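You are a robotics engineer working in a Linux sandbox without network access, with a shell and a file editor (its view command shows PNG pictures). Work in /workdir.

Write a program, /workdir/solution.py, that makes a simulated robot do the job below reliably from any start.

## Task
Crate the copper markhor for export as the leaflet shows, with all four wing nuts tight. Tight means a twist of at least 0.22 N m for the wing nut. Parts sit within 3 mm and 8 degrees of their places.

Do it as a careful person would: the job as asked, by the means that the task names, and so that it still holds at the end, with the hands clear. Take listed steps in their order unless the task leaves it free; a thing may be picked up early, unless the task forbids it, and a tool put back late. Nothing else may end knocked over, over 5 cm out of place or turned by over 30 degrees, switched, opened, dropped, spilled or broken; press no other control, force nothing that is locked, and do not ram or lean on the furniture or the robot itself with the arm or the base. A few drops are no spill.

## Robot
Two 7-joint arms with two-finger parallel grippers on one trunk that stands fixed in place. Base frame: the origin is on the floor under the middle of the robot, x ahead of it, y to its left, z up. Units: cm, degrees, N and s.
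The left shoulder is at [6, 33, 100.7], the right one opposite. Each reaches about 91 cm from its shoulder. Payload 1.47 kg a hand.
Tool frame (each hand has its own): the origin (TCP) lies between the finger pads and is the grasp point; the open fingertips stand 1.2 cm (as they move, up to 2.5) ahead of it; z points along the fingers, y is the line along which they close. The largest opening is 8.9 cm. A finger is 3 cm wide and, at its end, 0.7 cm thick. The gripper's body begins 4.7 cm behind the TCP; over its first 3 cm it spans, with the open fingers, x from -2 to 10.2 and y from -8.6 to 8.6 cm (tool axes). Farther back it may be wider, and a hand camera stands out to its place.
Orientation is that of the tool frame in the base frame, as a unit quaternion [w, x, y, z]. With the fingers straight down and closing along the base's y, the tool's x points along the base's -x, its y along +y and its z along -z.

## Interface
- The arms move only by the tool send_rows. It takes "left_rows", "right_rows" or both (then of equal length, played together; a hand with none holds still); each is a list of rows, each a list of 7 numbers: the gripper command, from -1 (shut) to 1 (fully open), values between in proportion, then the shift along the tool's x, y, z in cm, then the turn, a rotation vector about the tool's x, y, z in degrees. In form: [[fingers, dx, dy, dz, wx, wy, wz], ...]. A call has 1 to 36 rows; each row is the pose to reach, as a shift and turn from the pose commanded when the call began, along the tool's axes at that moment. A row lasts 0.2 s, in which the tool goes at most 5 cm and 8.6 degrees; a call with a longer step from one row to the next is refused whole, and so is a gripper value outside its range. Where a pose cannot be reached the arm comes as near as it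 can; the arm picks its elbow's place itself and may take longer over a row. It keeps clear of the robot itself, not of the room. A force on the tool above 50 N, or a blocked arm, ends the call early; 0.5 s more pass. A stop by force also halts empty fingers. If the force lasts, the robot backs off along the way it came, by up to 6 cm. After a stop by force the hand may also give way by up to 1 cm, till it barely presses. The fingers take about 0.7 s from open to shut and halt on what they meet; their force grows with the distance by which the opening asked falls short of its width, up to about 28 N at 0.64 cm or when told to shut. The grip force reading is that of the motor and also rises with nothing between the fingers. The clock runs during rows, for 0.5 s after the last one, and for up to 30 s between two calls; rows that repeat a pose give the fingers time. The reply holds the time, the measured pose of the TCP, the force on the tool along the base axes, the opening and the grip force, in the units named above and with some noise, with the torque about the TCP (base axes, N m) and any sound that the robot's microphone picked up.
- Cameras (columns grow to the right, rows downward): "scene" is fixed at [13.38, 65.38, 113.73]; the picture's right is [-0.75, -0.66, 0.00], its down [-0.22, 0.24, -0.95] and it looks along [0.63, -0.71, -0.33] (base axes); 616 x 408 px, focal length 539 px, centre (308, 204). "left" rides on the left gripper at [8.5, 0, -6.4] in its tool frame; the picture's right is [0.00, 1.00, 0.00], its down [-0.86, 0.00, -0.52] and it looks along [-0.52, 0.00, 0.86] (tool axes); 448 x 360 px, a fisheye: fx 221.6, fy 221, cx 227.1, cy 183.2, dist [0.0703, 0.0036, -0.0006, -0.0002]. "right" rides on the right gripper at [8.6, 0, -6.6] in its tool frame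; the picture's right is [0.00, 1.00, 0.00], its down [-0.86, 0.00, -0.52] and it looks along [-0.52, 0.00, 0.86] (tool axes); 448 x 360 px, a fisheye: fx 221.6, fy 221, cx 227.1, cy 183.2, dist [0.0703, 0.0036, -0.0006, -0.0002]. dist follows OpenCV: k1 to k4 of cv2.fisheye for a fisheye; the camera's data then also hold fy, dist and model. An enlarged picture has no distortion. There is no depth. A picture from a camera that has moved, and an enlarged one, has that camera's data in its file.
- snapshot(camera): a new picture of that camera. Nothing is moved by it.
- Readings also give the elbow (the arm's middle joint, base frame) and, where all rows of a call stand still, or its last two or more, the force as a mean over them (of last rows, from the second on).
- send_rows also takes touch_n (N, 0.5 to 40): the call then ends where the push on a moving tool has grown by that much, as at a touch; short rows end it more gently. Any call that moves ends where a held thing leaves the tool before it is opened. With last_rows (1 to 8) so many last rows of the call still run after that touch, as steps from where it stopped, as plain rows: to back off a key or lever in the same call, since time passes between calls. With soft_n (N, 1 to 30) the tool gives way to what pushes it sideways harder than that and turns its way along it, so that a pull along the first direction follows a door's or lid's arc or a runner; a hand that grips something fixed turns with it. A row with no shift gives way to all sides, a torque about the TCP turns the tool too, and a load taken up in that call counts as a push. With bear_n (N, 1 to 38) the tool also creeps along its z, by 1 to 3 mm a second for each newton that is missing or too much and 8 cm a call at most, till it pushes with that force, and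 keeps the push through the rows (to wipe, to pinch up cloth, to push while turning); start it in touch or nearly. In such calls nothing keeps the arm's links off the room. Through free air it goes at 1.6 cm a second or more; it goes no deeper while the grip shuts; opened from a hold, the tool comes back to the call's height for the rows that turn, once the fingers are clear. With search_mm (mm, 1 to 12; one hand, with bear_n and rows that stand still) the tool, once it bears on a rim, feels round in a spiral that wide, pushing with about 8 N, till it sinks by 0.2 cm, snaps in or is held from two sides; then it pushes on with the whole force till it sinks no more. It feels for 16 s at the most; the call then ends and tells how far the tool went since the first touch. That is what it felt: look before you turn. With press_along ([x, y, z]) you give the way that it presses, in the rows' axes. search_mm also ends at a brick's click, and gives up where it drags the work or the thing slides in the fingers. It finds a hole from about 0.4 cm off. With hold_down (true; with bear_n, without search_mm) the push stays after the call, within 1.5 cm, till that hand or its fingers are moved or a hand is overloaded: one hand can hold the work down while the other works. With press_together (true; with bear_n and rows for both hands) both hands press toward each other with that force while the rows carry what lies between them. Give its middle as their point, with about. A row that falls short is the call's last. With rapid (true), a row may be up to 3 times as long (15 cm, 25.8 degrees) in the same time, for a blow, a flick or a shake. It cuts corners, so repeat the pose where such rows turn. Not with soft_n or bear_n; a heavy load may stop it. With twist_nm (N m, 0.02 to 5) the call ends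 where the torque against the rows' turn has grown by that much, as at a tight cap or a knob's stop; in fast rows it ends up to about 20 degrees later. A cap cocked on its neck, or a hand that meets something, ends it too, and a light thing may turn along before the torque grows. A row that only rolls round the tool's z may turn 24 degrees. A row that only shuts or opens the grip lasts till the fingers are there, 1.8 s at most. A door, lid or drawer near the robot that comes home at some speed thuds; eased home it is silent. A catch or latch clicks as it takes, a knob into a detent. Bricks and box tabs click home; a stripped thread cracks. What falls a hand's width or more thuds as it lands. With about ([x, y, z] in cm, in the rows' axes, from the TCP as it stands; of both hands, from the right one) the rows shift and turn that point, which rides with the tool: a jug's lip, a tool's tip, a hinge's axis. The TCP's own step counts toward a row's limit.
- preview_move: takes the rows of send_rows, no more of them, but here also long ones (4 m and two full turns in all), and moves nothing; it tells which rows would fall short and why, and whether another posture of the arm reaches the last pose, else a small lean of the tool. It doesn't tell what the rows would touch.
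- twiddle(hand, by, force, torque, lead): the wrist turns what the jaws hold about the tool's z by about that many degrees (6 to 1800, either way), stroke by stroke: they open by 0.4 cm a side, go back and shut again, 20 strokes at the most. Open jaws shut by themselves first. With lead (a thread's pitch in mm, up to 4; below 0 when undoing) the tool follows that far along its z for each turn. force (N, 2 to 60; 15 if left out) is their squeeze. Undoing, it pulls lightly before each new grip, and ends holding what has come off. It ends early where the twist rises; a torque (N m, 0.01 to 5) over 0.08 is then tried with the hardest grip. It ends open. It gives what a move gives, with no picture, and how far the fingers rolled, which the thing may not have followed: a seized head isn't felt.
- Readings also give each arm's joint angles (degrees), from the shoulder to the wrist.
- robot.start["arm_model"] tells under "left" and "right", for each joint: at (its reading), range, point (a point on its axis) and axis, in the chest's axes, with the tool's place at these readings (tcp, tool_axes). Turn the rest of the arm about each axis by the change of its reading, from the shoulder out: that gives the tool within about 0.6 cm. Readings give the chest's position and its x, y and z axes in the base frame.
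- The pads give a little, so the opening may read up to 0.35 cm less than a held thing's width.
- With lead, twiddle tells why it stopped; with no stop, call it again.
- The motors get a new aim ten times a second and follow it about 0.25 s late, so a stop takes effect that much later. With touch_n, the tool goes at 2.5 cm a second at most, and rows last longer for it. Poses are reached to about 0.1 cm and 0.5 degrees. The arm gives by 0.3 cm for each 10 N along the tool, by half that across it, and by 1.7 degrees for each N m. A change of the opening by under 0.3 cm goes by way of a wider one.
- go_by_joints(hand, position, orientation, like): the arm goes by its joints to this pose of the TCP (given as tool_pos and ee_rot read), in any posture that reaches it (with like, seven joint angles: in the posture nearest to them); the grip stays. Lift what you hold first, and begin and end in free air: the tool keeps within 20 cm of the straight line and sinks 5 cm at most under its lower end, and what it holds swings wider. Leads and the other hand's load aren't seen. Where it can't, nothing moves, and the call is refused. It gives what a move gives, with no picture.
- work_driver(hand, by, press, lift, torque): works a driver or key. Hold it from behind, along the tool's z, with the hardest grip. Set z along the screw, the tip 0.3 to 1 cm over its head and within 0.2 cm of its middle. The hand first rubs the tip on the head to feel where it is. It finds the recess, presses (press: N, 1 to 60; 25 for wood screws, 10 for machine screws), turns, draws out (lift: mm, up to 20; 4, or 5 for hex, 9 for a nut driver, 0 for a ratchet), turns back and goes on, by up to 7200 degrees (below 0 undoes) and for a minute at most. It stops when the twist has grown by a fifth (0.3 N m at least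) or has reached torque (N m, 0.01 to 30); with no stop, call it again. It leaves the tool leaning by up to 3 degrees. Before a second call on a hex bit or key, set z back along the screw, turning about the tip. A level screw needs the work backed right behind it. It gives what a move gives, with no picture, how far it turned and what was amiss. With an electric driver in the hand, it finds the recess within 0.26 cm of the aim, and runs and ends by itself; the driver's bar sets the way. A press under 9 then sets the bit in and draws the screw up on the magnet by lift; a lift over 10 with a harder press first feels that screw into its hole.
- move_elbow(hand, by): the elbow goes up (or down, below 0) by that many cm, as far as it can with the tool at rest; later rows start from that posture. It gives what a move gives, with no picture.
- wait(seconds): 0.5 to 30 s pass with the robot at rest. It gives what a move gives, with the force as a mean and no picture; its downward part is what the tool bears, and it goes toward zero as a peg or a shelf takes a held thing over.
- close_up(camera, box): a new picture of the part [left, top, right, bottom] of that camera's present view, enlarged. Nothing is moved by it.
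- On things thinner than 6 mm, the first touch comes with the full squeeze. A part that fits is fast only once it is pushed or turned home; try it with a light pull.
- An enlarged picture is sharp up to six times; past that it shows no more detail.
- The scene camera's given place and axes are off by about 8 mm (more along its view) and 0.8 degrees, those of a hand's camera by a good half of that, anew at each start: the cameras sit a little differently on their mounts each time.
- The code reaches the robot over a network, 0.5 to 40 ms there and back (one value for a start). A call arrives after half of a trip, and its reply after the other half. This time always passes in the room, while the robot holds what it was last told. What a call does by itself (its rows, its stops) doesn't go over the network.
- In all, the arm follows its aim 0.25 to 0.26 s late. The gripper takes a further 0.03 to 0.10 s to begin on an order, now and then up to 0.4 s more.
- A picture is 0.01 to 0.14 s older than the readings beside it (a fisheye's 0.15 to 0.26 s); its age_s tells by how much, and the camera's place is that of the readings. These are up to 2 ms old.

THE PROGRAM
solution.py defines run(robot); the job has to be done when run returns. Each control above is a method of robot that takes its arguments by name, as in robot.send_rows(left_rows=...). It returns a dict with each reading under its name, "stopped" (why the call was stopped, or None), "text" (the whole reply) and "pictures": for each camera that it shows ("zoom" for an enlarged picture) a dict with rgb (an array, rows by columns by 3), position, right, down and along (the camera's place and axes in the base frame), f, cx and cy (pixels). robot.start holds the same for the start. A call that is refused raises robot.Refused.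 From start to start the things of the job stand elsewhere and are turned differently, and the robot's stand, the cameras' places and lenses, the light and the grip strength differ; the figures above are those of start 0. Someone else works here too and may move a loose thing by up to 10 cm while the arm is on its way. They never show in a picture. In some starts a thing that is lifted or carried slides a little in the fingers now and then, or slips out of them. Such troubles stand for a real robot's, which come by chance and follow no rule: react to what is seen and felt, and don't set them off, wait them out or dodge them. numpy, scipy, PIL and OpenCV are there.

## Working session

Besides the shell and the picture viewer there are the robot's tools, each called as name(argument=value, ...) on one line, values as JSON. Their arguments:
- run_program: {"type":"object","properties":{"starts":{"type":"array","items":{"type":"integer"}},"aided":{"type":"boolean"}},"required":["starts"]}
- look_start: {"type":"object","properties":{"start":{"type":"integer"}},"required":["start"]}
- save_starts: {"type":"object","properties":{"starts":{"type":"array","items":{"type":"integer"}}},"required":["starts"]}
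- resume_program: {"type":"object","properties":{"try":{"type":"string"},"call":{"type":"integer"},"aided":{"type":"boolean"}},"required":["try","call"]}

Start 0 reads:
clock: 0.0
left_tool_pos: [40.37, 22.64, 109.52]
left_ee_rot: [0.0, 0.0, 1.0, 0.0]
left_contact_force: [0.4, 0.3, -0.1]
left_wrist_torque: [-0.03, -0.01, 0.01]
left_gripper_width: 8.88
left_gripper_force: 0.1
left_joint angles: [60.6, -28.6, -32.8, 117.8, -15.0, 87.0, -148.1]
left_elbow: [3.39, 43.19, 128.48]
right_tool_pos: [45.06, -10.56, 100.0]
right_ee_rot: [0.0, 0.0, 1.0, 0.0]
right_contact_force: [0.2, 0.0, -0.9]
right_wrist_torque: [-0.03, 0.03, 0.06]
right_gripper_width: 8.88
right_gripper_force: 0.1
right_joint angles: [30.0, -4.8, -0.2, 116.8, 0.0, 68.0, -150.1]
right_elbow: [8.44, -31.74, 130.37]
chest position: [-0.01, 0.01, 100.7]
chest axes: [[1.0, 0.0, 0.0], [0.0, 1.0, 0.0], [0.0, 0.0, 1.0]]
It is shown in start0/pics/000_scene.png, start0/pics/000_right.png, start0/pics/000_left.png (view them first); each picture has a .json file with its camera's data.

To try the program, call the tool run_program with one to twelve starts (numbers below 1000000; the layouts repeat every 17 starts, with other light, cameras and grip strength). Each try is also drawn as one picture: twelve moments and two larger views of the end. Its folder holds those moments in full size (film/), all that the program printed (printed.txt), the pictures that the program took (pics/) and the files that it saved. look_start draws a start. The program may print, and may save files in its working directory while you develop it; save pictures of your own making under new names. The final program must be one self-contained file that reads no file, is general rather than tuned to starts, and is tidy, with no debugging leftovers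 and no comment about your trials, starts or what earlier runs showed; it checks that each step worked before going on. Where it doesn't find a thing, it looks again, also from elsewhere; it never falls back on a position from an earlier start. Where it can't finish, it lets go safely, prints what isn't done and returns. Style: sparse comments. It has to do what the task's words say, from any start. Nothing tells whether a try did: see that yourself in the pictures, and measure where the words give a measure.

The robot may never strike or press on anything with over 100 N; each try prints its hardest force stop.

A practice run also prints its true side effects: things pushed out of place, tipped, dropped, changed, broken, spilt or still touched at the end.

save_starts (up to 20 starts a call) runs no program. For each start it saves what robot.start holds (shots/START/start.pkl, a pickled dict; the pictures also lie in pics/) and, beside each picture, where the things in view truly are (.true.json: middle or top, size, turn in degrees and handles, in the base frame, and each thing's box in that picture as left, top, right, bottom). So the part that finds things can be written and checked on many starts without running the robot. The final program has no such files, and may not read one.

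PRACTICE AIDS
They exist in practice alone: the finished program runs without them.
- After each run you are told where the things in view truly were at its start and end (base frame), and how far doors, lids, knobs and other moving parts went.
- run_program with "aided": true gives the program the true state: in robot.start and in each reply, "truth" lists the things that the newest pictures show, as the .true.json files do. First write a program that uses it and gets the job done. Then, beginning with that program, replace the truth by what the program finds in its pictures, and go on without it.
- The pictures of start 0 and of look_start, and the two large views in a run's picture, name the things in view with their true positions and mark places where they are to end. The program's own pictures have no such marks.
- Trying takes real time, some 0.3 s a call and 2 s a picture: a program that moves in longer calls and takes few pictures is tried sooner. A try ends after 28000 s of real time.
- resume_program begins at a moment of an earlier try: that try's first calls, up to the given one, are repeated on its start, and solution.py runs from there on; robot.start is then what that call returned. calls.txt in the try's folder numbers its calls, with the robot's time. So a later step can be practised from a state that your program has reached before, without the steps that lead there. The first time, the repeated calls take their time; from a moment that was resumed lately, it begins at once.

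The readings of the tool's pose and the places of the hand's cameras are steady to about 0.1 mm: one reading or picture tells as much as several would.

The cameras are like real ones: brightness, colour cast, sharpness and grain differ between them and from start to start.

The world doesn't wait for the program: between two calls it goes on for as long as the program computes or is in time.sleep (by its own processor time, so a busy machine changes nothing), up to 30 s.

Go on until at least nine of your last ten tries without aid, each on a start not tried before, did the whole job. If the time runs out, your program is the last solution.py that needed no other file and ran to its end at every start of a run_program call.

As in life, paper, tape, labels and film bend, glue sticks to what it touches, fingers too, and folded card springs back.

```bash
cd /workdir; ls -laR . | head -50; cat start0/pics/*.json; nproc; free -g; python3 -V; pip list 2>/dev/null
```

```text
.:
total 16
drwxr-xr-x  4 agent agent 4096 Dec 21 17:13 .
drwxr-xr-x 22 root  root  4096 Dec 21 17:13 ..
drwxr-xr-x  2 agent agent 4096 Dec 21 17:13 pics
drwxr-xr-x  3 agent agent 4096 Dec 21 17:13 start0

./pics:
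total 8
drwxr-xr-x 2 agent agent 4096 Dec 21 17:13 .
drwxr-xr-x 4 agent agent 4096 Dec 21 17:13 ..

./start0:
total 12
drwxr-xr-x 3 agent agent 4096 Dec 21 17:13 .
drwxr-xr-x 4 agent agent 4096 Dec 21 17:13 ..
drwxr-xr-x 2 agent agent 4096 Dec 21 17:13 pics

./start0/pics:
total 788
drwxr-xr-x 2 agent agent   4096 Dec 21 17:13 .
drwxr-xr-x 3 agent agent   4096 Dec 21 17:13 ..
-rw-r--r-- 1 agent agent    271 Jan  1  1970 000_left.json
-rw-r--r-- 1 agent agent 220815 Jan  1  1970 000_left.png
-rw-r--r-- 1 agent agent    270 Jan  1  1970 000_right.json
-rw-r--r-- 1 agent agent 213186 Jan  1  1970 000_right.png
-rw-r--r-- 1 agent agent    197 Jan  1  1970 000_scene.json
-rw-r--r-- 1 agent agent 345074 Jan  1  1970 000_scene.png
{"position": [31.93, 22.68, 115.97], "right": [-0.0001, 1.0, 0.0013], "down": [0.8568, -0.0006, 0.5155], "along": [0.5155, 0.0012, -0.8568], "f": 221.6, "cx": 227.1, "cy": 183.2, "fy": 221.0, "dist": [0.0703, 0.0036, -0.0006, -0.0002], "model": "fisheye", "age_s": 0.204}{"position": [36.38, -10.56, 106.63], "right": [0.0002, 1.0, 0.0013], "down": [0.8568, -0.0009, 0.5158], "along": [0.5158, 0.001, -0.8568], "f": 221.6, "cx": 227.1, "cy": 183.2, "fy": 221.0, "dist": [0.0703, 0.0036, -0.0006, -0.0002], "model": "fisheye", "age_s": 0.194}{"position": [13.38, 65.38, 113.73], "right": [-0.7484, -0.6632, 0.0], "down": [-0.2156, 0.2433, -0.9457], "along": [0.6272, -0.7078, -0.3251], "f": 539.4, "cx": 308.0, "cy": 204.0, "age_s": 0.104}2
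               total        used        free      shared  buff/cache   available
Mem:               3           0           3           0           0           3
Swap:              0           0           0
Python 3.13.15
```

View /workdir/start0/pics/000_scene.png

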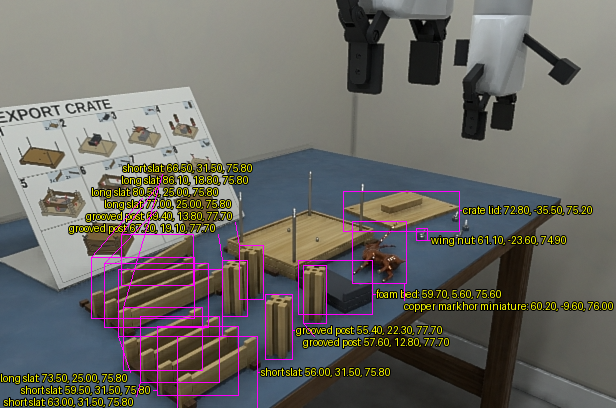

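View /workdir/start0/pics/000_right.png

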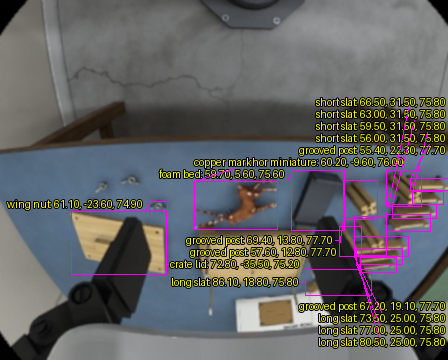

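View /workdir/start0/pics/000_left.png

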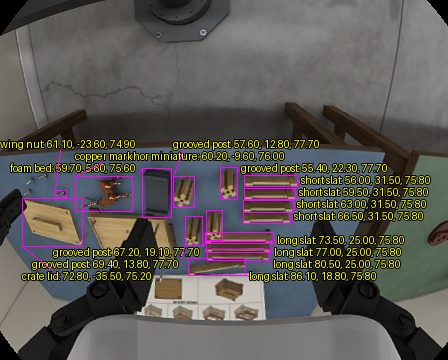

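```bash
cd /workdir; cat > solution.py <<'EOF'
import numpy as np, pickle
from PIL import Image
def run(robot):
    print({k:(v if k not in('pictures',) else list(v)) for k,v in robot.start.items()})
    print([m for m in dir(robot) if not m.startswith('_')])
    for i,box in enumerate([[0,80,240,290],[0,100,120,190],[100,85,220,175],[0,160,130,240],[100,140,230,220],[40,200,170,290],[200,170,400,290],[330,180,480,290],[70,240,280,408],[210,235,340,365]]):
        r=robot.close_up(camera='scene',box=box)
        z=r['pictures']['zoom']
        print(r['text'], z['rgb'].shape, {k:v for k,v in z.items() if k!='rgb'})
EOF
python3 -c "import numpy,scipy,cv2,PIL;print(numpy.__version__,scipy.__version__,cv2.__version__,PIL.__version__)"; python3 -c "import matplotlib" ; python3 -c "import torch"; python3 -c "import numba"; which gcc
```

```text
2.3.5 1.16.1 4.12.0 12.3.0Traceback (most recent call last):
  File "<string>", line 1, in <module>
    import matplotlib
ModuleNotFoundError: No module named 'matplotlib'
Traceback (most recent call last):
  File "<string>", line 1, in <module>
    import torch
ModuleNotFoundError: No module named 'torch'
Traceback (most recent call last):
  File "<string>", line 1, in <module>
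    import numba
ModuleNotFoundError: No module named 'numba'
which: no gcc in (/usr/local/sbin:/usr/local/bin:/usr/sbin:/usr/bin:/sbin:/bin)
```

run_program(starts=[0], aided=true)

```text
start 0: the program ran to its end; ended at 0 s after 10 calls; force stops 0; side effects: none; picture: runs/001_start0/film.png
truly, at the start (base frame, cm): foam bed middle [59.7, 5.6, 75.6], turned -99.0 degrees; copper markhor miniature middle [60.2, -9.6, 76.0], turned 9.0 degrees; grooved post middle [55.4, 22.3, 77.7], turned -68.0 degrees; grooved post middle [67.2, 19.1, 77.7], turned -64.0 degrees; grooved post middle [69.4, 13.8, 77.7], turned -74.0 degrees; grooved post middle [57.6, 12.8, 77.7], turned -64.0 degrees; long slat middle [73.5, 25.0, 75.8], turned -90.0 degrees; long slat middle [77.0, 25.0, 75.8], turned -90.0 degrees; long slat middle [80.5, 25.0, 75.8], turned -90.0 degrees; long slat middle [86.1, 18.8, 75.8], turned -73.0 degrees; short slat middle [56.0, 31.5, 75.8], turned -90.0 degrees; short slat middle [59.5, 31.5, 75.8], turned -90.0 degrees; short slat middle [63.0, 31.5, 75.8], turned -90.0 degrees; short slat middle [66.5, 31.5, 75.8], turned -90.0 degrees; crate lid middle [72.8, -35.5, 75.2], turned -99.0 degrees; wing nut middle [61.1, -23.6, 74.9], turned -92.0 degrees
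truly, at the end (base frame, cm): foam bed middle [59.7, 5.6, 75.6], turned -99.0 degrees; copper markhor miniature middle [60.2, -9.6, 76.0], turned 9.0 degrees; grooved post middle [55.4, 22.3, 77.7], turned -68.0 degrees; grooved post middle [67.2, 19.1, 77.7], turned -64.0 degrees; grooved post middle [69.4, 13.8, 77.7], turned -74.0 degrees; grooved post middle [57.6, 12.8, 77.7], turned -64.0 degrees; long slat middle [73.5, 25.0, 75.8], turned -90.0 degrees; long slat middle [77.0, 25.0, 75.8], turned -90.0 degrees; long slat middle [80.5, 25.0, 75.8], turned -90.0 degrees; long slat middle [86.1, 18.8, 75.8], turned -73.0 degrees; short slat middle [56.0, 31.5, 75.8], turned -90.0 degrees; short slat middle [59.5, 31.5, 75.8], turned -90.0 degrees; short slat middle [63.0, 31.5, 75.8], turned -90.0 degrees; short slat middle [66.5, 31.5, 75.8], turned -90.0 degrees; crate lid middle [72.8, -35.5, 75.2], turned -99.0 degrees; wing nut middle [61.1, -23.6, 74.9], turned -92.0 degrees
n': array([-0.2156,  0.2433, -0.9457]), 'along': array([ 0.6272, -0.7078, -0.3251]), 'f': 2445.3, 'cx': 1396.3, 'cy': 471.5, 'age_s': 0.098}
4.53 times; it has an f, cx and cy of its own (408, 616, 3) {'position': array([ 13.38,  65.38, 113.73]), 'right': array([-0.7484, -0.6632,  0.    ]), 'down': array([-0.2156,  0.2433, -0.9457]), 'along': array([ 0.6272, -0.7078, -0.3251]), 'f': 2445.3, 'cx': 978.9, 'cy': 539.5, 'age_s': 0.061}
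4.74 times; it has an f, cx and cy of its own (408, 616, 3) {'position': array([ 13.38,  65.38, 113.73]), 'right': array([-0.7484, -0.6632,  0.    ]), 'down': array([-0.2156,  0.2433, -0.9457]), 'along': array([ 0.6272, -0.7078, -0.3251]), 'f': 2556.0, 'cx': 1459.4, 'cy': 223.0, 'age_s': 0.091}
4.74 times; it has an f, cx and cy of its own (408, 616, 3) {'position': array([ 13.38,  65.38, 113.73]), 'right': array([-0.7484, -0.6632,  0.    ]), 'down': array([-0.2156,  0.2433, -0.9457]), 'along': array([ 0.6272, -0.7078, -0.3251]), 'f': 2556.0, 'cx': 985.6, 'cy': 317.7, 'age_s': 0.054}
4.53 times; it has an f, cx and cy of its own (408, 616, 3) {'position': array([ 13.38,  65.38, 113.73]), 'right': array([-0.7484, -0.6632,  0.    ]), 'down': array([-0.2156,  0.2433, -0.9457]), 'along': array([ 0.6272, -0.7078, -0.3251]), 'f': 2445.3, 'cx': 1228.3, 'cy': 18.1, 'age_s': 0.094}
3.08 times; it has an f, cx and cy of its own (408, 616, 3) {'position': array([ 13.38,  65.38, 113.73]), 'right': array([-0.7484, -0.6632,  0.    ]), 'down': array([-0.2156,  0.2433, -0.9457]), 'along': array([ 0.6272, -0.7078, -0.3251]), 'f': 1661.4, 'cx': 332.6, 'cy': 123.9, 'age_s': 0.047}
3.71 times; it has an f, cx and cy of its own (408, 616, 3) {'position': array([ 13.38,  65.38, 113.73]), 'right': array([-0.7484, -0.6632,  0.    ]), 'down': array([-0.2156,  0.2433, -0.9457]), 'along': array([ 0.6272, -0.7078, -0.3251]), 'f': 2000.7, 'cx': -51.8, 'cy': 89.0, 'age_s': 0.077}
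2.43 times; it has an f, cx and cy of its own (408, 616, 3) {'position': array([ 13.38,  65.38, 113.73]), 'right': array([-0.7484, -0.6632,  0.    ]), 'down': array([-0.2156,  0.2433, -0.9457]), 'along': array([ 0.6272, -0.7078, -0.3251]), 'f': 1310.0, 'cx': 631.0, 'cy': -87.4, 'age_s': 0.097}
3.14 times; it has an f, cx and cy of its own (408, 616, 3) {'position': array([ 13.38,  65.38, 113.73]), 'right': array([-0.7484, -0.6632,  0.    ]), 'down': array([-0.2156,  0.2433, -0.9457]), 'along': array([ 0.6272, -0.7078, -0.3251]), 'f': 1692.9, 'cx': 411.6, 'cy': -97.3, 'age_s': 0.06}
```

save_starts(starts=[0,1,2,3,4,5,6,7,8,9,10,11,12,13,14,15,16])

```text
shots/0: start.pkl, pics/000_scene.true.json, pics/000_right.true.json, pics/000_left.true.json
shots/1: start.pkl, pics/000_scene.true.json, pics/000_right.true.json, pics/000_left.true.json
shots/2: start.pkl, pics/000_scene.true.json, pics/000_right.true.json, pics/000_left.true.json
shots/3: start.pkl, pics/000_scene.true.json, pics/000_right.true.json, pics/000_left.true.json
shots/4: start.pkl, pics/000_scene.true.json, pics/000_right.true.json, pics/000_left.true.json
shots/5: start.pkl, pics/000_scene.true.json, pics/000_right.true.json, pics/000_left.true.json
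shots/6: start.pkl, pics/000_scene.true.json, pics/000_right.true.json, pics/000_left.true.json
shots/7: start.pkl, pics/000_scene.true.json, pics/000_right.true.json, pics/000_left.true.json
shots/8: start.pkl, pics/000_scene.true.json, pics/000_right.true.json, pics/000_left.true.json
shots/9: start.pkl, pics/000_scene.true.json, pics/000_right.true.json, pics/000_left.true.json
shots/10: start.pkl, pics/000_scene.true.json, pics/000_right.true.json, pics/000_left.true.json
shots/11: start.pkl, pics/000_scene.true.json, pics/000_right.true.json, pics/000_left.true.json
shots/12: start.pkl, pics/000_scene.true.json, pics/000_right.true.json, pics/000_left.true.json
shots/13: start.pkl, pics/000_scene.true.json, pics/000_right.true.json, pics/000_left.true.json
shots/14: start.pkl, pics/000_scene.true.json, pics/000_right.true.json, pics/000_left.true.json
shots/15: start.pkl, pics/000_scene.true.json, pics/000_right.true.json, pics/000_left.true.json
shots/16: start.pkl, pics/000_scene.true.json, pics/000_right.true.json, pics/000_left.true.json
```

```bash
cd /workdir; ls -R runs/001_start0; head -c 9000 runs/001_start0/printed.txt; echo; cat shots/0/pics/*.true.json
```

```text
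runs/001_start0:
calls.txt
film
film.png
pics
printed.txt
solution.py

runs/001_start0/film:
00_0s.png
01_0s.png
02_0s.png
03_0s.png
04_0s.png
05_0s.png
06_0s.png
07_0s.png
08_0s.png
09_0s.png
10_0s.png
11_0s.png

runs/001_start0/pics:
000_left.json
000_left.png
000_right.json
000_right.png
000_scene.json
000_scene.png
001_zoom.json
001_zoom.png
002_zoom.json
002_zoom.png
003_zoom.json
003_zoom.png
004_zoom.json
004_zoom.png
005_zoom.json
005_zoom.png
006_zoom.json
006_zoom.png
007_zoom.json
007_zoom.png
008_zoom.json
008_zoom.png
009_zoom.json
009_zoom.png
010_zoom.json
010_zoom.png
{'stopped': None, 'text': 'clock: 0.0\nleft_tool_pos: [40.37, 22.64, 109.52]\nleft_ee_rot: [0.0, 0.0, 1.0, 0.0]\nleft_contact_force: [0.4, 0.3, -0.1]\nleft_wrist_torque: [-0.03, -0.01, 0.01]\nleft_gripper_width: 8.88\nleft_gripper_force: 0.1\nleft_joint angles: [60.6, -28.6, -32.8, 117.8, -15.0, 87.0, -148.1]\nleft_elbow: [3.39, 43.19, 128.48]\nright_tool_pos: [45.06, -10.56, 100.0]\nright_ee_rot: [0.0, 0.0, 1.0, 0.0]\nright_contact_force: [0.2, 0.0, -0.9]\nright_wrist_torque: [-0.03, 0.03, 0.06]\nright_gripper_width: 8.88\nright_gripper_force: 0.1\nright_joint angles: [30.0, -4.8, -0.2, 116.8, 0.0, 68.0, -150.1]\nright_elbow: [8.44, -31.74, 130.37]\nchest position: [-0.01, 0.01, 100.7]\nchest axes: [[1.0, 0.0, 0.0], [0.0, 1.0, 0.0], [0.0, 0.0, 1.0]]', 'clock': 0.0, 'left_tool_pos': [40.37, 22.64, 109.52], 'left_ee_rot': [0.0, 0.0, 1.0, 0.0], 'left_contact_force': [0.4, 0.3, -0.1], 'left_wrist_torque': [-0.03, -0.01, 0.01], 'left_gripper_width': 8.88, 'left_gripper_force': 0.1, 'left_joint angles': [60.6, -28.6, -32.8, 117.8, -15.0, 87.0, -148.1], 'left_elbow': [3.39, 43.19, 128.48], 'right_tool_pos': [45.06, -10.56, 100.0], 'right_ee_rot': [0.0, 0.0, 1.0, 0.0], 'right_contact_force': [0.2,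 0.0, -0.9], 'right_wrist_torque': [-0.03, 0.03, 0.06], 'right_gripper_width': 8.88, 'right_gripper_force': 0.1, 'right_joint angles': [30.0, -4.8, -0.2, 116.8, 0.0, 68.0, -150.1], 'right_elbow': [8.44, -31.74, 130.37], 'chest position': [-0.01, 0.01, 100.7], 'chest axes': [[1.0, 0.0, 0.0], [0.0, 1.0, 0.0], [0.0, 0.0, 1.0]], 'truth': [{'name': 'foam bed', 'centre': [59.7, 5.6, 75.6], 'size': [5.6, 10.8, 3.3], 'yaw': -99.0, 'tilt': 0, 'foot_top_z': [74.0, 77.3]}, {'name': 'copper markhor miniature', 'centre': [60.2, -9.6, 76.0], 'size': [8.6, 5.9, 14.9], 'yaw': 9.0, 'tilt': 83, 'foot_top_z': [72.1, 79.8]}, {'name': 'grooved post', 'centre': [55.4, 22.3, 77.7], 'size': [2.6, 2.6, 7.4], 'yaw': -68.0, 'tilt': 0, 'foot_top_z': [74.0, 81.4]}, {'name': 'grooved post', 'centre': [67.2, 19.1, 77.7], 'size': [2.6, 2.6, 7.4], 'yaw': -64.0, 'tilt': 0, 'foot_top_z': [74.0, 81.4]}, {'name': 'grooved post', 'centre': [69.4, 13.8, 77.7], 'size': [2.6, 2.6, 7.4], 'yaw': -74.0, 'tilt': 0, 'foot_top_z': [74.0, 81.4]}, {'name': 'grooved post', 'centre': [57.6, 12.8, 77.7], 'size': [2.6, 2.6, 7.4], 'yaw': -64.0, 'tilt': 0, 'foot_top_z': [74.0, 81.4]}, {'name': 'long slat', 'centre': [73.5, 25.0, 75.8], 'size': [17.3, 0.6, 3.7], 'yaw': -90.0, 'tilt': 0, 'foot_top_z': [74.0, 77.7]}, {'name': 'long slat', 'centre': [77.0, 25.0, 75.8], 'size': [17.3, 0.6, 3.7], 'yaw': -90.0, 'tilt': 0, 'foot_top_z': [74.0, 77.7]}, {'name': 'long slat', 'centre': [80.5, 25.0, 75.8], 'size': [17.3, 0.6, 3.7], 'yaw': -90.0, 'tilt': 0, 'foot_top_z': [74.0, 77.7]}, {'name': 'long slat', 'centre': [86.1, 18.8, 75.8], 'size': [17.3, 0.6, 3.7], 'yaw': -73.0, 'tilt': 0, 'foot_top_z': [74.0, 77.7]}, {'name': 'short slat', 'centre': [56.0, 31.5, 75.8], 'size': [11.3, 0.6, 3.7], 'yaw': -90.0, 'tilt': 0, 'foot_top_z': [74.0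, 77.7]}, {'name': 'short slat', 'centre': [59.5, 31.5, 75.8], 'size': [11.3, 0.6, 3.7], 'yaw': -90.0, 'tilt': 0, 'foot_top_z': [74.0, 77.7]}, {'name': 'short slat', 'centre': [63.0, 31.5, 75.8], 'size': [11.3, 0.6, 3.7], 'yaw': -90.0, 'tilt': 0, 'foot_top_z': [74.0, 77.7]}, {'name': 'short slat', 'centre': [66.5, 31.5, 75.8], 'size': [11.3, 0.6, 3.7], 'yaw': -90.0, 'tilt': 0, 'foot_top_z': [74.0, 77.7]}, {'name': 'crate lid', 'centre': [72.8, -35.5, 75.2], 'size': [21.4, 15.4, 2.4], 'yaw': -99.0, 'tilt': 0, 'foot_top_z': [74.0, 76.4]}, {'name': 'wing nut', 'centre': [61.1, -23.6, 74.9], 'size': [3.4, 1.4, 1.8], 'yaw': -92.0, 'tilt': 0, 'foot_top_z': [74.0, 75.8]}], 'pictures': ['scene', 'right', 'left'], 'arm_model': {'left': {'at': [60.62, -28.61, -32.8, 117.76, -15.05, 86.98, -148.07], 'range': [[-175.0, 175.0], [-116.0, 118.0], [-175.0, 175.0], [-3.0, 181.0], [-175.0, 175.0], [-95.0, 178.0], [-175.0, 175.0]], 'point': [[6.0, 33.0, 0.0], [6.0, 33.0, 0.0], [-0.88, 45.22, 25.72], [3.5, 43.24, 27.84], [33.92, 26.65, 33.5], [33.92, 26.65, 33.5], [40.37, 22.63, 23.8]], 'axis': [[0.0, 0.0, -1.0], [0.8714, 0.4907, 0.0], [0.2349, -0.4172, -0.8779], [0.4991, 0.8268, -0.2594], [-0.8475, 0.5281, 0.0528], [0.5289, 0.8487, -0.0001], [0.0002, 0.0, 1.0]], 'slides': [False, False, False, False, False, False, False], 'tcp': [40.37, 22.63, 8.82], 'tool_axes': [[-1.0, 0.0, 0.0002], [0.0, 1.0, 0.0], [-0.0002, 0.0, -1.0]]}, 'right': {'at': [30.05, -4.79, -0.17, 116.82, -0.02, 67.96, -150.12], 'range': [[-175.0, 175.0], [-116.0, 118.0], [-175.0, 175.0], [-3.0, 181.0], [-175.0, 175.0], [-95.0, 178.0], [-175.0, 175.0]], 'point': [[6.0, -33.0, 0.0], [6.0, -33.0, 0.0], [3.88, -34.22, 29.2], [8.42, -31.62, 29.64], [38.47, -14.35, 23.97], [38.47, -14.35, 23.97], [45.06, -10.56, 14.27]], 'axis':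 [[0.0, 0.0, 1.0], [-0.5007, 0.8656, 0.0], [-0.0723, -0.0418, 0.9965], [-0.4982, 0.8671, 0.0002], [0.8037, 0.4619, -0.3751], [-0.4983, 0.867, 0.0], [0.0001, 0.0, -1.0]], 'slides': [False, False, False, False, False, False, False], 'tcp': [45.06, -10.56, -0.71], 'tool_axes': [[-1.0, -0.0001, -0.0001], [-0.0001, 1.0, 0.0], [0.0001, 0.0, -1.0]]}}}
['Refused', 'start']
1.94 times; it has an f, cx and cy of its own (408, 616, 3) {'position': array([ 13.38,  65.38, 113.73]), 'right': array([-0.7484, -0.6632,  0.    ]), 'down': array([-0.2156,  0.2433, -0.9457]), 'along': array([ 0.6272, -0.7078, -0.3251]), 'f': 1048.0, 'cx': 598.4, 'cy': 240.9, 'age_s': 0.078}
4.53 times; it has an f, cx and cy of its own (408, 616, 3) {'position': array([ 13.38,  65.38, 113.73]), 'right': array([-0.7484, -0.6632,  0.    ]), 'down': array([-0.2156,  0.2433, -0.9457]), 'along': array([ 0.6272, -0.7078, -0.3251]), 'f': 2445.3, 'cx': 1396.3, 'cy': 471.5, 'age_s': 0.098}
4.53 times; it has an f, cx and cy of its own (408, 616, 3) {'position': array([ 13.38,  65.38, 113.73]), 'right': array([-0.7484, -0.6632,  0.    ]), 'down': array([-0.2156,  0.2433, -0.9457]), 'along': array([ 0.6272, -0.7078, -0.3251]), 'f': 2445.3, 'cx': 978.9, 'cy': 539.5, 'age_s': 0.061}
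4.74 times; it has an f, cx and cy of its own (408, 616, 3) {'position': array([ 13.38,  65.38, 113.73]), 'right': array([-0.7484, -0.6632,  0.    ]), 'down': array([-0.2156,  0.2433, -0.9457]), 'along': array([ 0.6272, -0.7078, -0.3251]), 'f': 2556.0, 'cx': 1459.4, 'cy': 223.0, 'age_s': 0.091}
4.74 times; it has an f, cx and cy of its own (408, 616, 3) {'position': array([ 13.38,  65.38, 113.73]), 'right': array([-0.7484, -0.6632,  0.    ]), 'down': array([-0.2156,  0.2433, -0.9457]), 'along': array([ 0.6272, -0.7078, -0.3251]), 'f': 2556.0, 'cx': 985.6, 'cy': 317.7, 'age_s': 0.054}
4.53 times; it has an f, cx and cy of its own (408, 616, 3) {'position': array([ 13.38,  65.38, 113.73]), 'right': array([-0.7484, -0.6632,  0.    ]), 'down': array([-0.2156,  0.2433, -0.9457]), 'along': array([ 0.6272, -0.7078, -0.3251]), 'f': 2445.3, 'cx': 1228.3, 'cy': 18.1, 'age_s': 0.094}
3.08 times; it has an f, cx and cy of its own (408, 616, 3) {'position': array([ 13.38,  65.38, 113.73]), 'right': array([-0.7484, -0.6632,  0.    ]), 'down': array([-0.2156,  0.2433, -0.9457]), 'along': array([ 0.6272, -0.7078, -0.3251]), 'f': 1661.4, 'cx': 332.6, 'cy': 123.9, 'age_s': 0.047}
3.71 times; it has an f, cx and cy of its own (408, 616, 3) {'position': array([ 13.38,  65.38, 113.73]), 'right': array([-0.7484, -0.6632,  0.    ]), 'down': array([-0.2156,  0.2433, -0.9457]), 'along': array([ 0.6272, -0.7078, -0.3251]), 'f': 2000.7, 'cx': -51.8, 'cy': 89.0, 'age_s': 0.077}
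2.43 times; it has an f, cx and cy of its own (408, 616, 3) {'position': array([ 13.38,  65.38, 113.73]), 'right': array([-0.7484, -0.6632,  0.    ]), 'down': array([-0.2156,  0.2433, -0.9457]), 'along': array([ 0.6272, -0.7078, -0.3251]), 'f': 1310.0, 'cx': 631.0, 'cy': -87.4, 'age_s': 0.097}
3.14 times; it has an f, cx and cy of its own (408, 616, 3) {'position': array([ 13.38,  65.38, 113.73]), 'right': array([-0.7484, -0.6632,  0.    ]), 'down': array([-0.2156,  0.2433, -0.9457]), 'along': array([ 0.6272, -0.7078, -0.3251]), 'f': 1692.9, 'cx': 411.6, 'cy': -97.3, 'age_s': 0.06}

{"time_s": 0.0, "things": [{"name": "foam bed", "centre": [59.7, 5.6, 75.6], "size": [5.6, 10.8, 3.3], "yaw": -99.0, "tilt": 0, "foot_top_z": [74.0, 77.3], "box": [142, 168, 171, 217]}, {"name": "copper markhor miniature", "centre": [60.2, -9.6, 76.0], "size": [8.6, 5.9, 14.9], "yaw": 9.0, "tilt": 83, "foot_top_z": [72.1, 79.8], "box": [75, 176, 132, 211]}, {"name": "grooved post", "centre": [55.4, 22.3, 77.7], "size": [2.6, 2.6, 7.4], "yaw": -68.0, "tilt": 0, "foot_top_z": [74.0, 81.4], "box": [220, 167, 237, 199]}, {"name": "grooved post", "centre": [67.2, 19.1, 77.7], "size": [2.6, 2.6, 7.4], "yaw": -64.0, "tilt": 0, "foot_top_z": [74.0, 81.4], "box": [206, 210, 222, 240]}, {"name": "grooved post", "centre": [69.4, 13.8, 77.7], "size": [2.6, 2.6, 7.4], "yaw": -74.0, "tilt": 0, "foot_top_z": [74.0, 81.4], "box": [185, 216, 202, 245]}, {"name": "grooved post", "centre": [57.6, 12.8, 77.7], "size": [2.6, 2.6, 7.4], "yaw": -64.0, "tilt": 0, "foot_top_z": [74.0, 81.4], "box": [173, 176, 194, 207]}, {"name": "long slat", "centre": [73.5, 25.0, 75.8], "size": [17.3, 0.6, 3.7], "yaw": -90.0, "tilt": 0, "foot_top_z": [74.0, 77.7], "box": [205, 232, 273, 243]}, {"name": "long slat", "centre": [77.0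, 25.0, 75.8], "size": [17.3, 0.6, 3.7], "yaw": -90.0, "tilt": 0, "foot_top_z": [74.0, 77.7], "box": [206, 241, 270, 252]}, {"name": "long slat", "centre": [80.5, 25.0, 75.8], "size": [17.3, 0.6, 3.7], "yaw": -90.0, "tilt": 0, "foot_top_z": [74.0, 77.7], "box": [207, 249, 269, 260]}, {"name": "long slat", "centre": [86.1, 18.8, 75.8], "size": [17.3, 0.6, 3.7], "yaw": -73.0, "tilt": 0, "foot_top_z": [74.0, 77.7], "box": [188, 258, 245, 275]}, {"name": "short slat", "centre": [56.0, 31.5, 75.8], "size": [11.3, 0.6, 3.7], "yaw": -90.0, "tilt": 0, "foot_top_z": [74.0, 77.7], "box": [244, 175, 297, 186]}, {"name": "short slat", "centre": [59.5, 31.5, 75.8], "size": [11.3, 0.6, 3.7], "yaw": -90.0, "tilt": 0, "foot_top_z": [74.0, 77.7], "box": [244, 188, 295, 199]}, {"name": "short slat", "centre": [63.0, 31.5, 75.8], "size": [11.3, 0.6, 3.7], "yaw": -90.0, "tilt": 0, "foot_top_z": [74.0, 77.7], "box": [243, 200, 293, 212]}, {"name": "short slat", "centre": [66.5, 31.5, 75.8], "size": [11.3, 0.6, 3.7], "yaw": -90.0, "tilt": 0, "foot_top_z": [74.0, 77.7], "box": [243, 212, 290, 223]}, {"name": "crate lid", "centre": [72.8, -35.5, 75.2], "size": [21.4, 15.4, 2.4], "yaw": -99.0, "tilt": 0, "foot_top_z": [74.0, 76.4], "box": [22, 198, 82, 246]}, {"name": "wing nut", "centre": [61.1, -23.6, 74.9], "size": [3.4, 1.4, 1.8], "yaw": -92.0, "tilt": 0, "foot_top_z": [74.0, 75.8], "box": [55, 190, 66, 197]}]}{"time_s": 0.0, "things": [{"name": "foam bed", "centre": [59.7, 5.6, 75.6], "size": [5.6, 10.8, 3.3], "yaw": -99.0, "tilt": 0, "foot_top_z": [74.0, 77.3], "box": [291, 170, 344, 230]}, {"name": "copper markhor miniature", "centre": [60.2, -9.6, 76.0], "size": [8.6, 5.9, 14.9], "yaw": 9.0, "tilt": 83, "foot_top_z": [72.1, 79.8], "box": [194, 181, 277, 229]}, {"name": "grooved post", "centre":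 [55.4, 22.3, 77.7], "size": [2.6, 2.6, 7.4], "yaw": -68.0, "tilt": 0, "foot_top_z": [74.0, 81.4], "box": [386, 170, 421, 206]}, {"name": "grooved post", "centre": [67.2, 19.1, 77.7], "size": [2.6, 2.6, 7.4], "yaw": -64.0, "tilt": 0, "foot_top_z": [74.0, 81.4], "box": [354, 216, 386, 255]}, {"name": "grooved post", "centre": [69.4, 13.8, 77.7], "size": [2.6, 2.6, 7.4], "yaw": -74.0, "tilt": 0, "foot_top_z": [74.0, 81.4], "box": [339, 226, 361, 256]}, {"name": "grooved post", "centre": [57.6, 12.8, 77.7], "size": [2.6, 2.6, 7.4], "yaw": -64.0, "tilt": 0, "foot_top_z": [74.0, 81.4], "box": [343, 180, 377, 219]}, {"name": "long slat", "centre": [73.5, 25.0, 75.8], "size": [17.3, 0.6, 3.7], "yaw": -90.0, "tilt": 0, "foot_top_z": [74.0, 77.7], "box": [354, 236, 408, 256]}, {"name": "long slat", "centre": [77.0, 25.0, 75.8], "size": [17.3, 0.6, 3.7], "yaw": -90.0, "tilt": 0, "foot_top_z": [74.0, 77.7], "box": [356, 248, 402, 264]}, {"name": "long slat", "centre": [80.5, 25.0, 75.8], "size": [17.3, 0.6, 3.7], "yaw": -90.0, "tilt": 0, "foot_top_z": [74.0, 77.7], "box": [360, 257, 396, 272]}, {"name": "long slat", "centre": [86.1, 18.8, 75.8], "size": [17.3, 0.6, 3.7], "yaw": -73.0, "tilt": 0, "foot_top_z": [74.0, 77.7], "box": [305, 269, 371, 295]}, {"name": "short slat", "centre": [56.0, 31.5, 75.8], "size": [11.3, 0.6, 3.7], "yaw": -90.0, "tilt": 0, "foot_top_z": [74.0, 77.7], "box": [410, 178, 449, 190]}, {"name": "short slat", "centre": [59.5, 31.5, 75.8], "size": [11.3, 0.6, 3.7], "yaw": -90.0, "tilt": 0, "foot_top_z": [74.0, 77.7], "box": [412, 191, 443, 204]}, {"name": "short slat", "centre": [63.0, 31.5, 75.8], "size": [11.3, 0.6, 3.7], "yaw": -90.0, "tilt": 0, "foot_top_z": [74.0, 77.7], "box": [392, 204, 436, 218]}, {"name": "short slat", "centre": [66.5, 31.5, 75.8],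 "size": [11.3, 0.6, 3.7], "yaw": -90.0, "tilt": 0, "foot_top_z": [74.0, 77.7], "box": [386, 214, 430, 231]}, {"name": "crate lid", "centre": [72.8, -35.5, 75.2], "size": [21.4, 15.4, 2.4], "yaw": -99.0, "tilt": 0, "foot_top_z": [74.0, 76.4], "box": [71, 211, 166, 274]}, {"name": "wing nut", "centre": [61.1, -23.6, 74.9], "size": [3.4, 1.4, 1.8], "yaw": -92.0, "tilt": 0, "foot_top_z": [74.0, 75.8], "box": [149, 201, 167, 211]}]}{"time_s": 0.0, "things": [{"name": "foam bed", "centre": [59.7, 5.6, 75.6], "size": [5.6, 10.8, 3.3], "yaw": -99.0, "tilt": 0, "foot_top_z": [74.0, 77.3], "box": [298, 260, 372, 314]}, {"name": "copper markhor miniature", "centre": [60.2, -9.6, 76.0], "size": [8.6, 5.9, 14.9], "yaw": 9.0, "tilt": 83, "foot_top_z": [72.1, 79.8], "box": [352, 221, 406, 283]}, {"name": "grooved post", "centre": [55.4, 22.3, 77.7], "size": [2.6, 2.6, 7.4], "yaw": -68.0, "tilt": 0, "foot_top_z": [74.0, 81.4], "box": [265, 294, 292, 359]}, {"name": "grooved post", "centre": [67.2, 19.1, 77.7], "size": [2.6, 2.6, 7.4], "yaw": -64.0, "tilt": 0, "foot_top_z": [74.0, 81.4], "box": [222, 260, 247, 316]}, {"name": "grooved post", "centre": [69.4, 13.8, 77.7], "size": [2.6, 2.6, 7.4], "yaw": -74.0, "tilt": 0, "foot_top_z": [74.0, 81.4], "box": [239, 245, 263, 299]}, {"name": "grooved post", "centre": [57.6, 12.8, 77.7], "size": [2.6, 2.6, 7.4], "yaw": -64.0, "tilt": 0, "foot_top_z": [74.0, 81.4], "box": [303, 265, 326, 323]}, {"name": "long slat", "centre": [73.5, 25.0, 75.8], "size": [17.3, 0.6, 3.7], "yaw": -90.0, "tilt": 0, "foot_top_z": [74.0, 77.7], "box": [118, 269, 222, 336]}, {"name": "long slat", "centre": [77.0, 25.0, 75.8], "size": [17.3, 0.6, 3.7], "yaw": -90.0, "tilt": 0, "foot_top_z": [74.0, 77.7], "box": [104, 263, 208, 327]}, {"name": "long slat", "centre": [80.5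, 25.0, 75.8], "size": [17.3, 0.6, 3.7], "yaw": -90.0, "tilt": 0, "foot_top_z": [74.0, 77.7], "box": [91, 257, 194, 318]}, {"name": "long slat", "centre": [86.1, 18.8, 75.8], "size": [17.3, 0.6, 3.7], "yaw": -73.0, "tilt": 0, "foot_top_z": [74.0, 77.7], "box": [121, 234, 193, 285]}, {"name": "short slat", "centre": [56.0, 31.5, 75.8], "size": [11.3, 0.6, 3.7], "yaw": -90.0, "tilt": 0, "foot_top_z": [74.0, 77.7], "box": [177, 336, 257, 408]}, {"name": "short slat", "centre": [59.5, 31.5, 75.8], "size": [11.3, 0.6, 3.7], "yaw": -90.0, "tilt": 0, "foot_top_z": [74.0, 77.7], "box": [157, 326, 238, 395]}, {"name": "short slat", "centre": [63.0, 31.5, 75.8], "size": [11.3, 0.6, 3.7], "yaw": -90.0, "tilt": 0, "foot_top_z": [74.0, 77.7], "box": [140, 316, 219, 382]}, {"name": "short slat", "centre": [66.5, 31.5, 75.8], "size": [11.3, 0.6, 3.7], "yaw": -90.0, "tilt": 0, "foot_top_z": [74.0, 77.7], "box": [123, 307, 202, 370]}, {"name": "crate lid", "centre": [72.8, -35.5, 75.2], "size": [21.4, 15.4, 2.4], "yaw": -99.0, "tilt": 0, "foot_top_z": [74.0, 76.4], "box": [343, 191, 459, 231]}, {"name": "wing nut", "centre": [61.1, -23.6, 74.9], "size": [3.4, 1.4, 1.8], "yaw": -92.0, "tilt": 0, "foot_top_z": [74.0, 75.8], "box": [416, 228, 427, 240]}]}
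```

```bash
cd /workdir; mkdir -p tmp; cat > mont.py <<'EOF'
import sys
from PIL import Image
def mont(files,out,cols=2,scale=1.0):
    ims=[Image.open(f).convert('RGB') for f in files]
    ims=[i.resize((int(i.width*scale),int(i.height*scale)),Image.LANCZOS) for i in ims]
    w=max(i.width for i in ims);h=max(i.height for i in ims)
    rows=(len(ims)+cols-1)//cols
    M=Image.new('RGB',(w*cols,h*rows))
    for k,i in enumerate(ims): M.paste(i,((k%cols)*w,(k//cols)*h))
    M.save(out)
if __name__=='__main__':
    mont(sys.argv[4:],sys.argv[1],int(sys.argv[2]),float(sys.argv[3]))
EOF
P=runs/001_start0/pics; python3 mont.py tmp/a.png 2 1.3 $P/00[1-6]_zoom.png; python3 mont.py tmp/b.png 2 1.3 $P/00[7-9]_zoom.png $P/010_zoom.png
```

```text
(no output)
```

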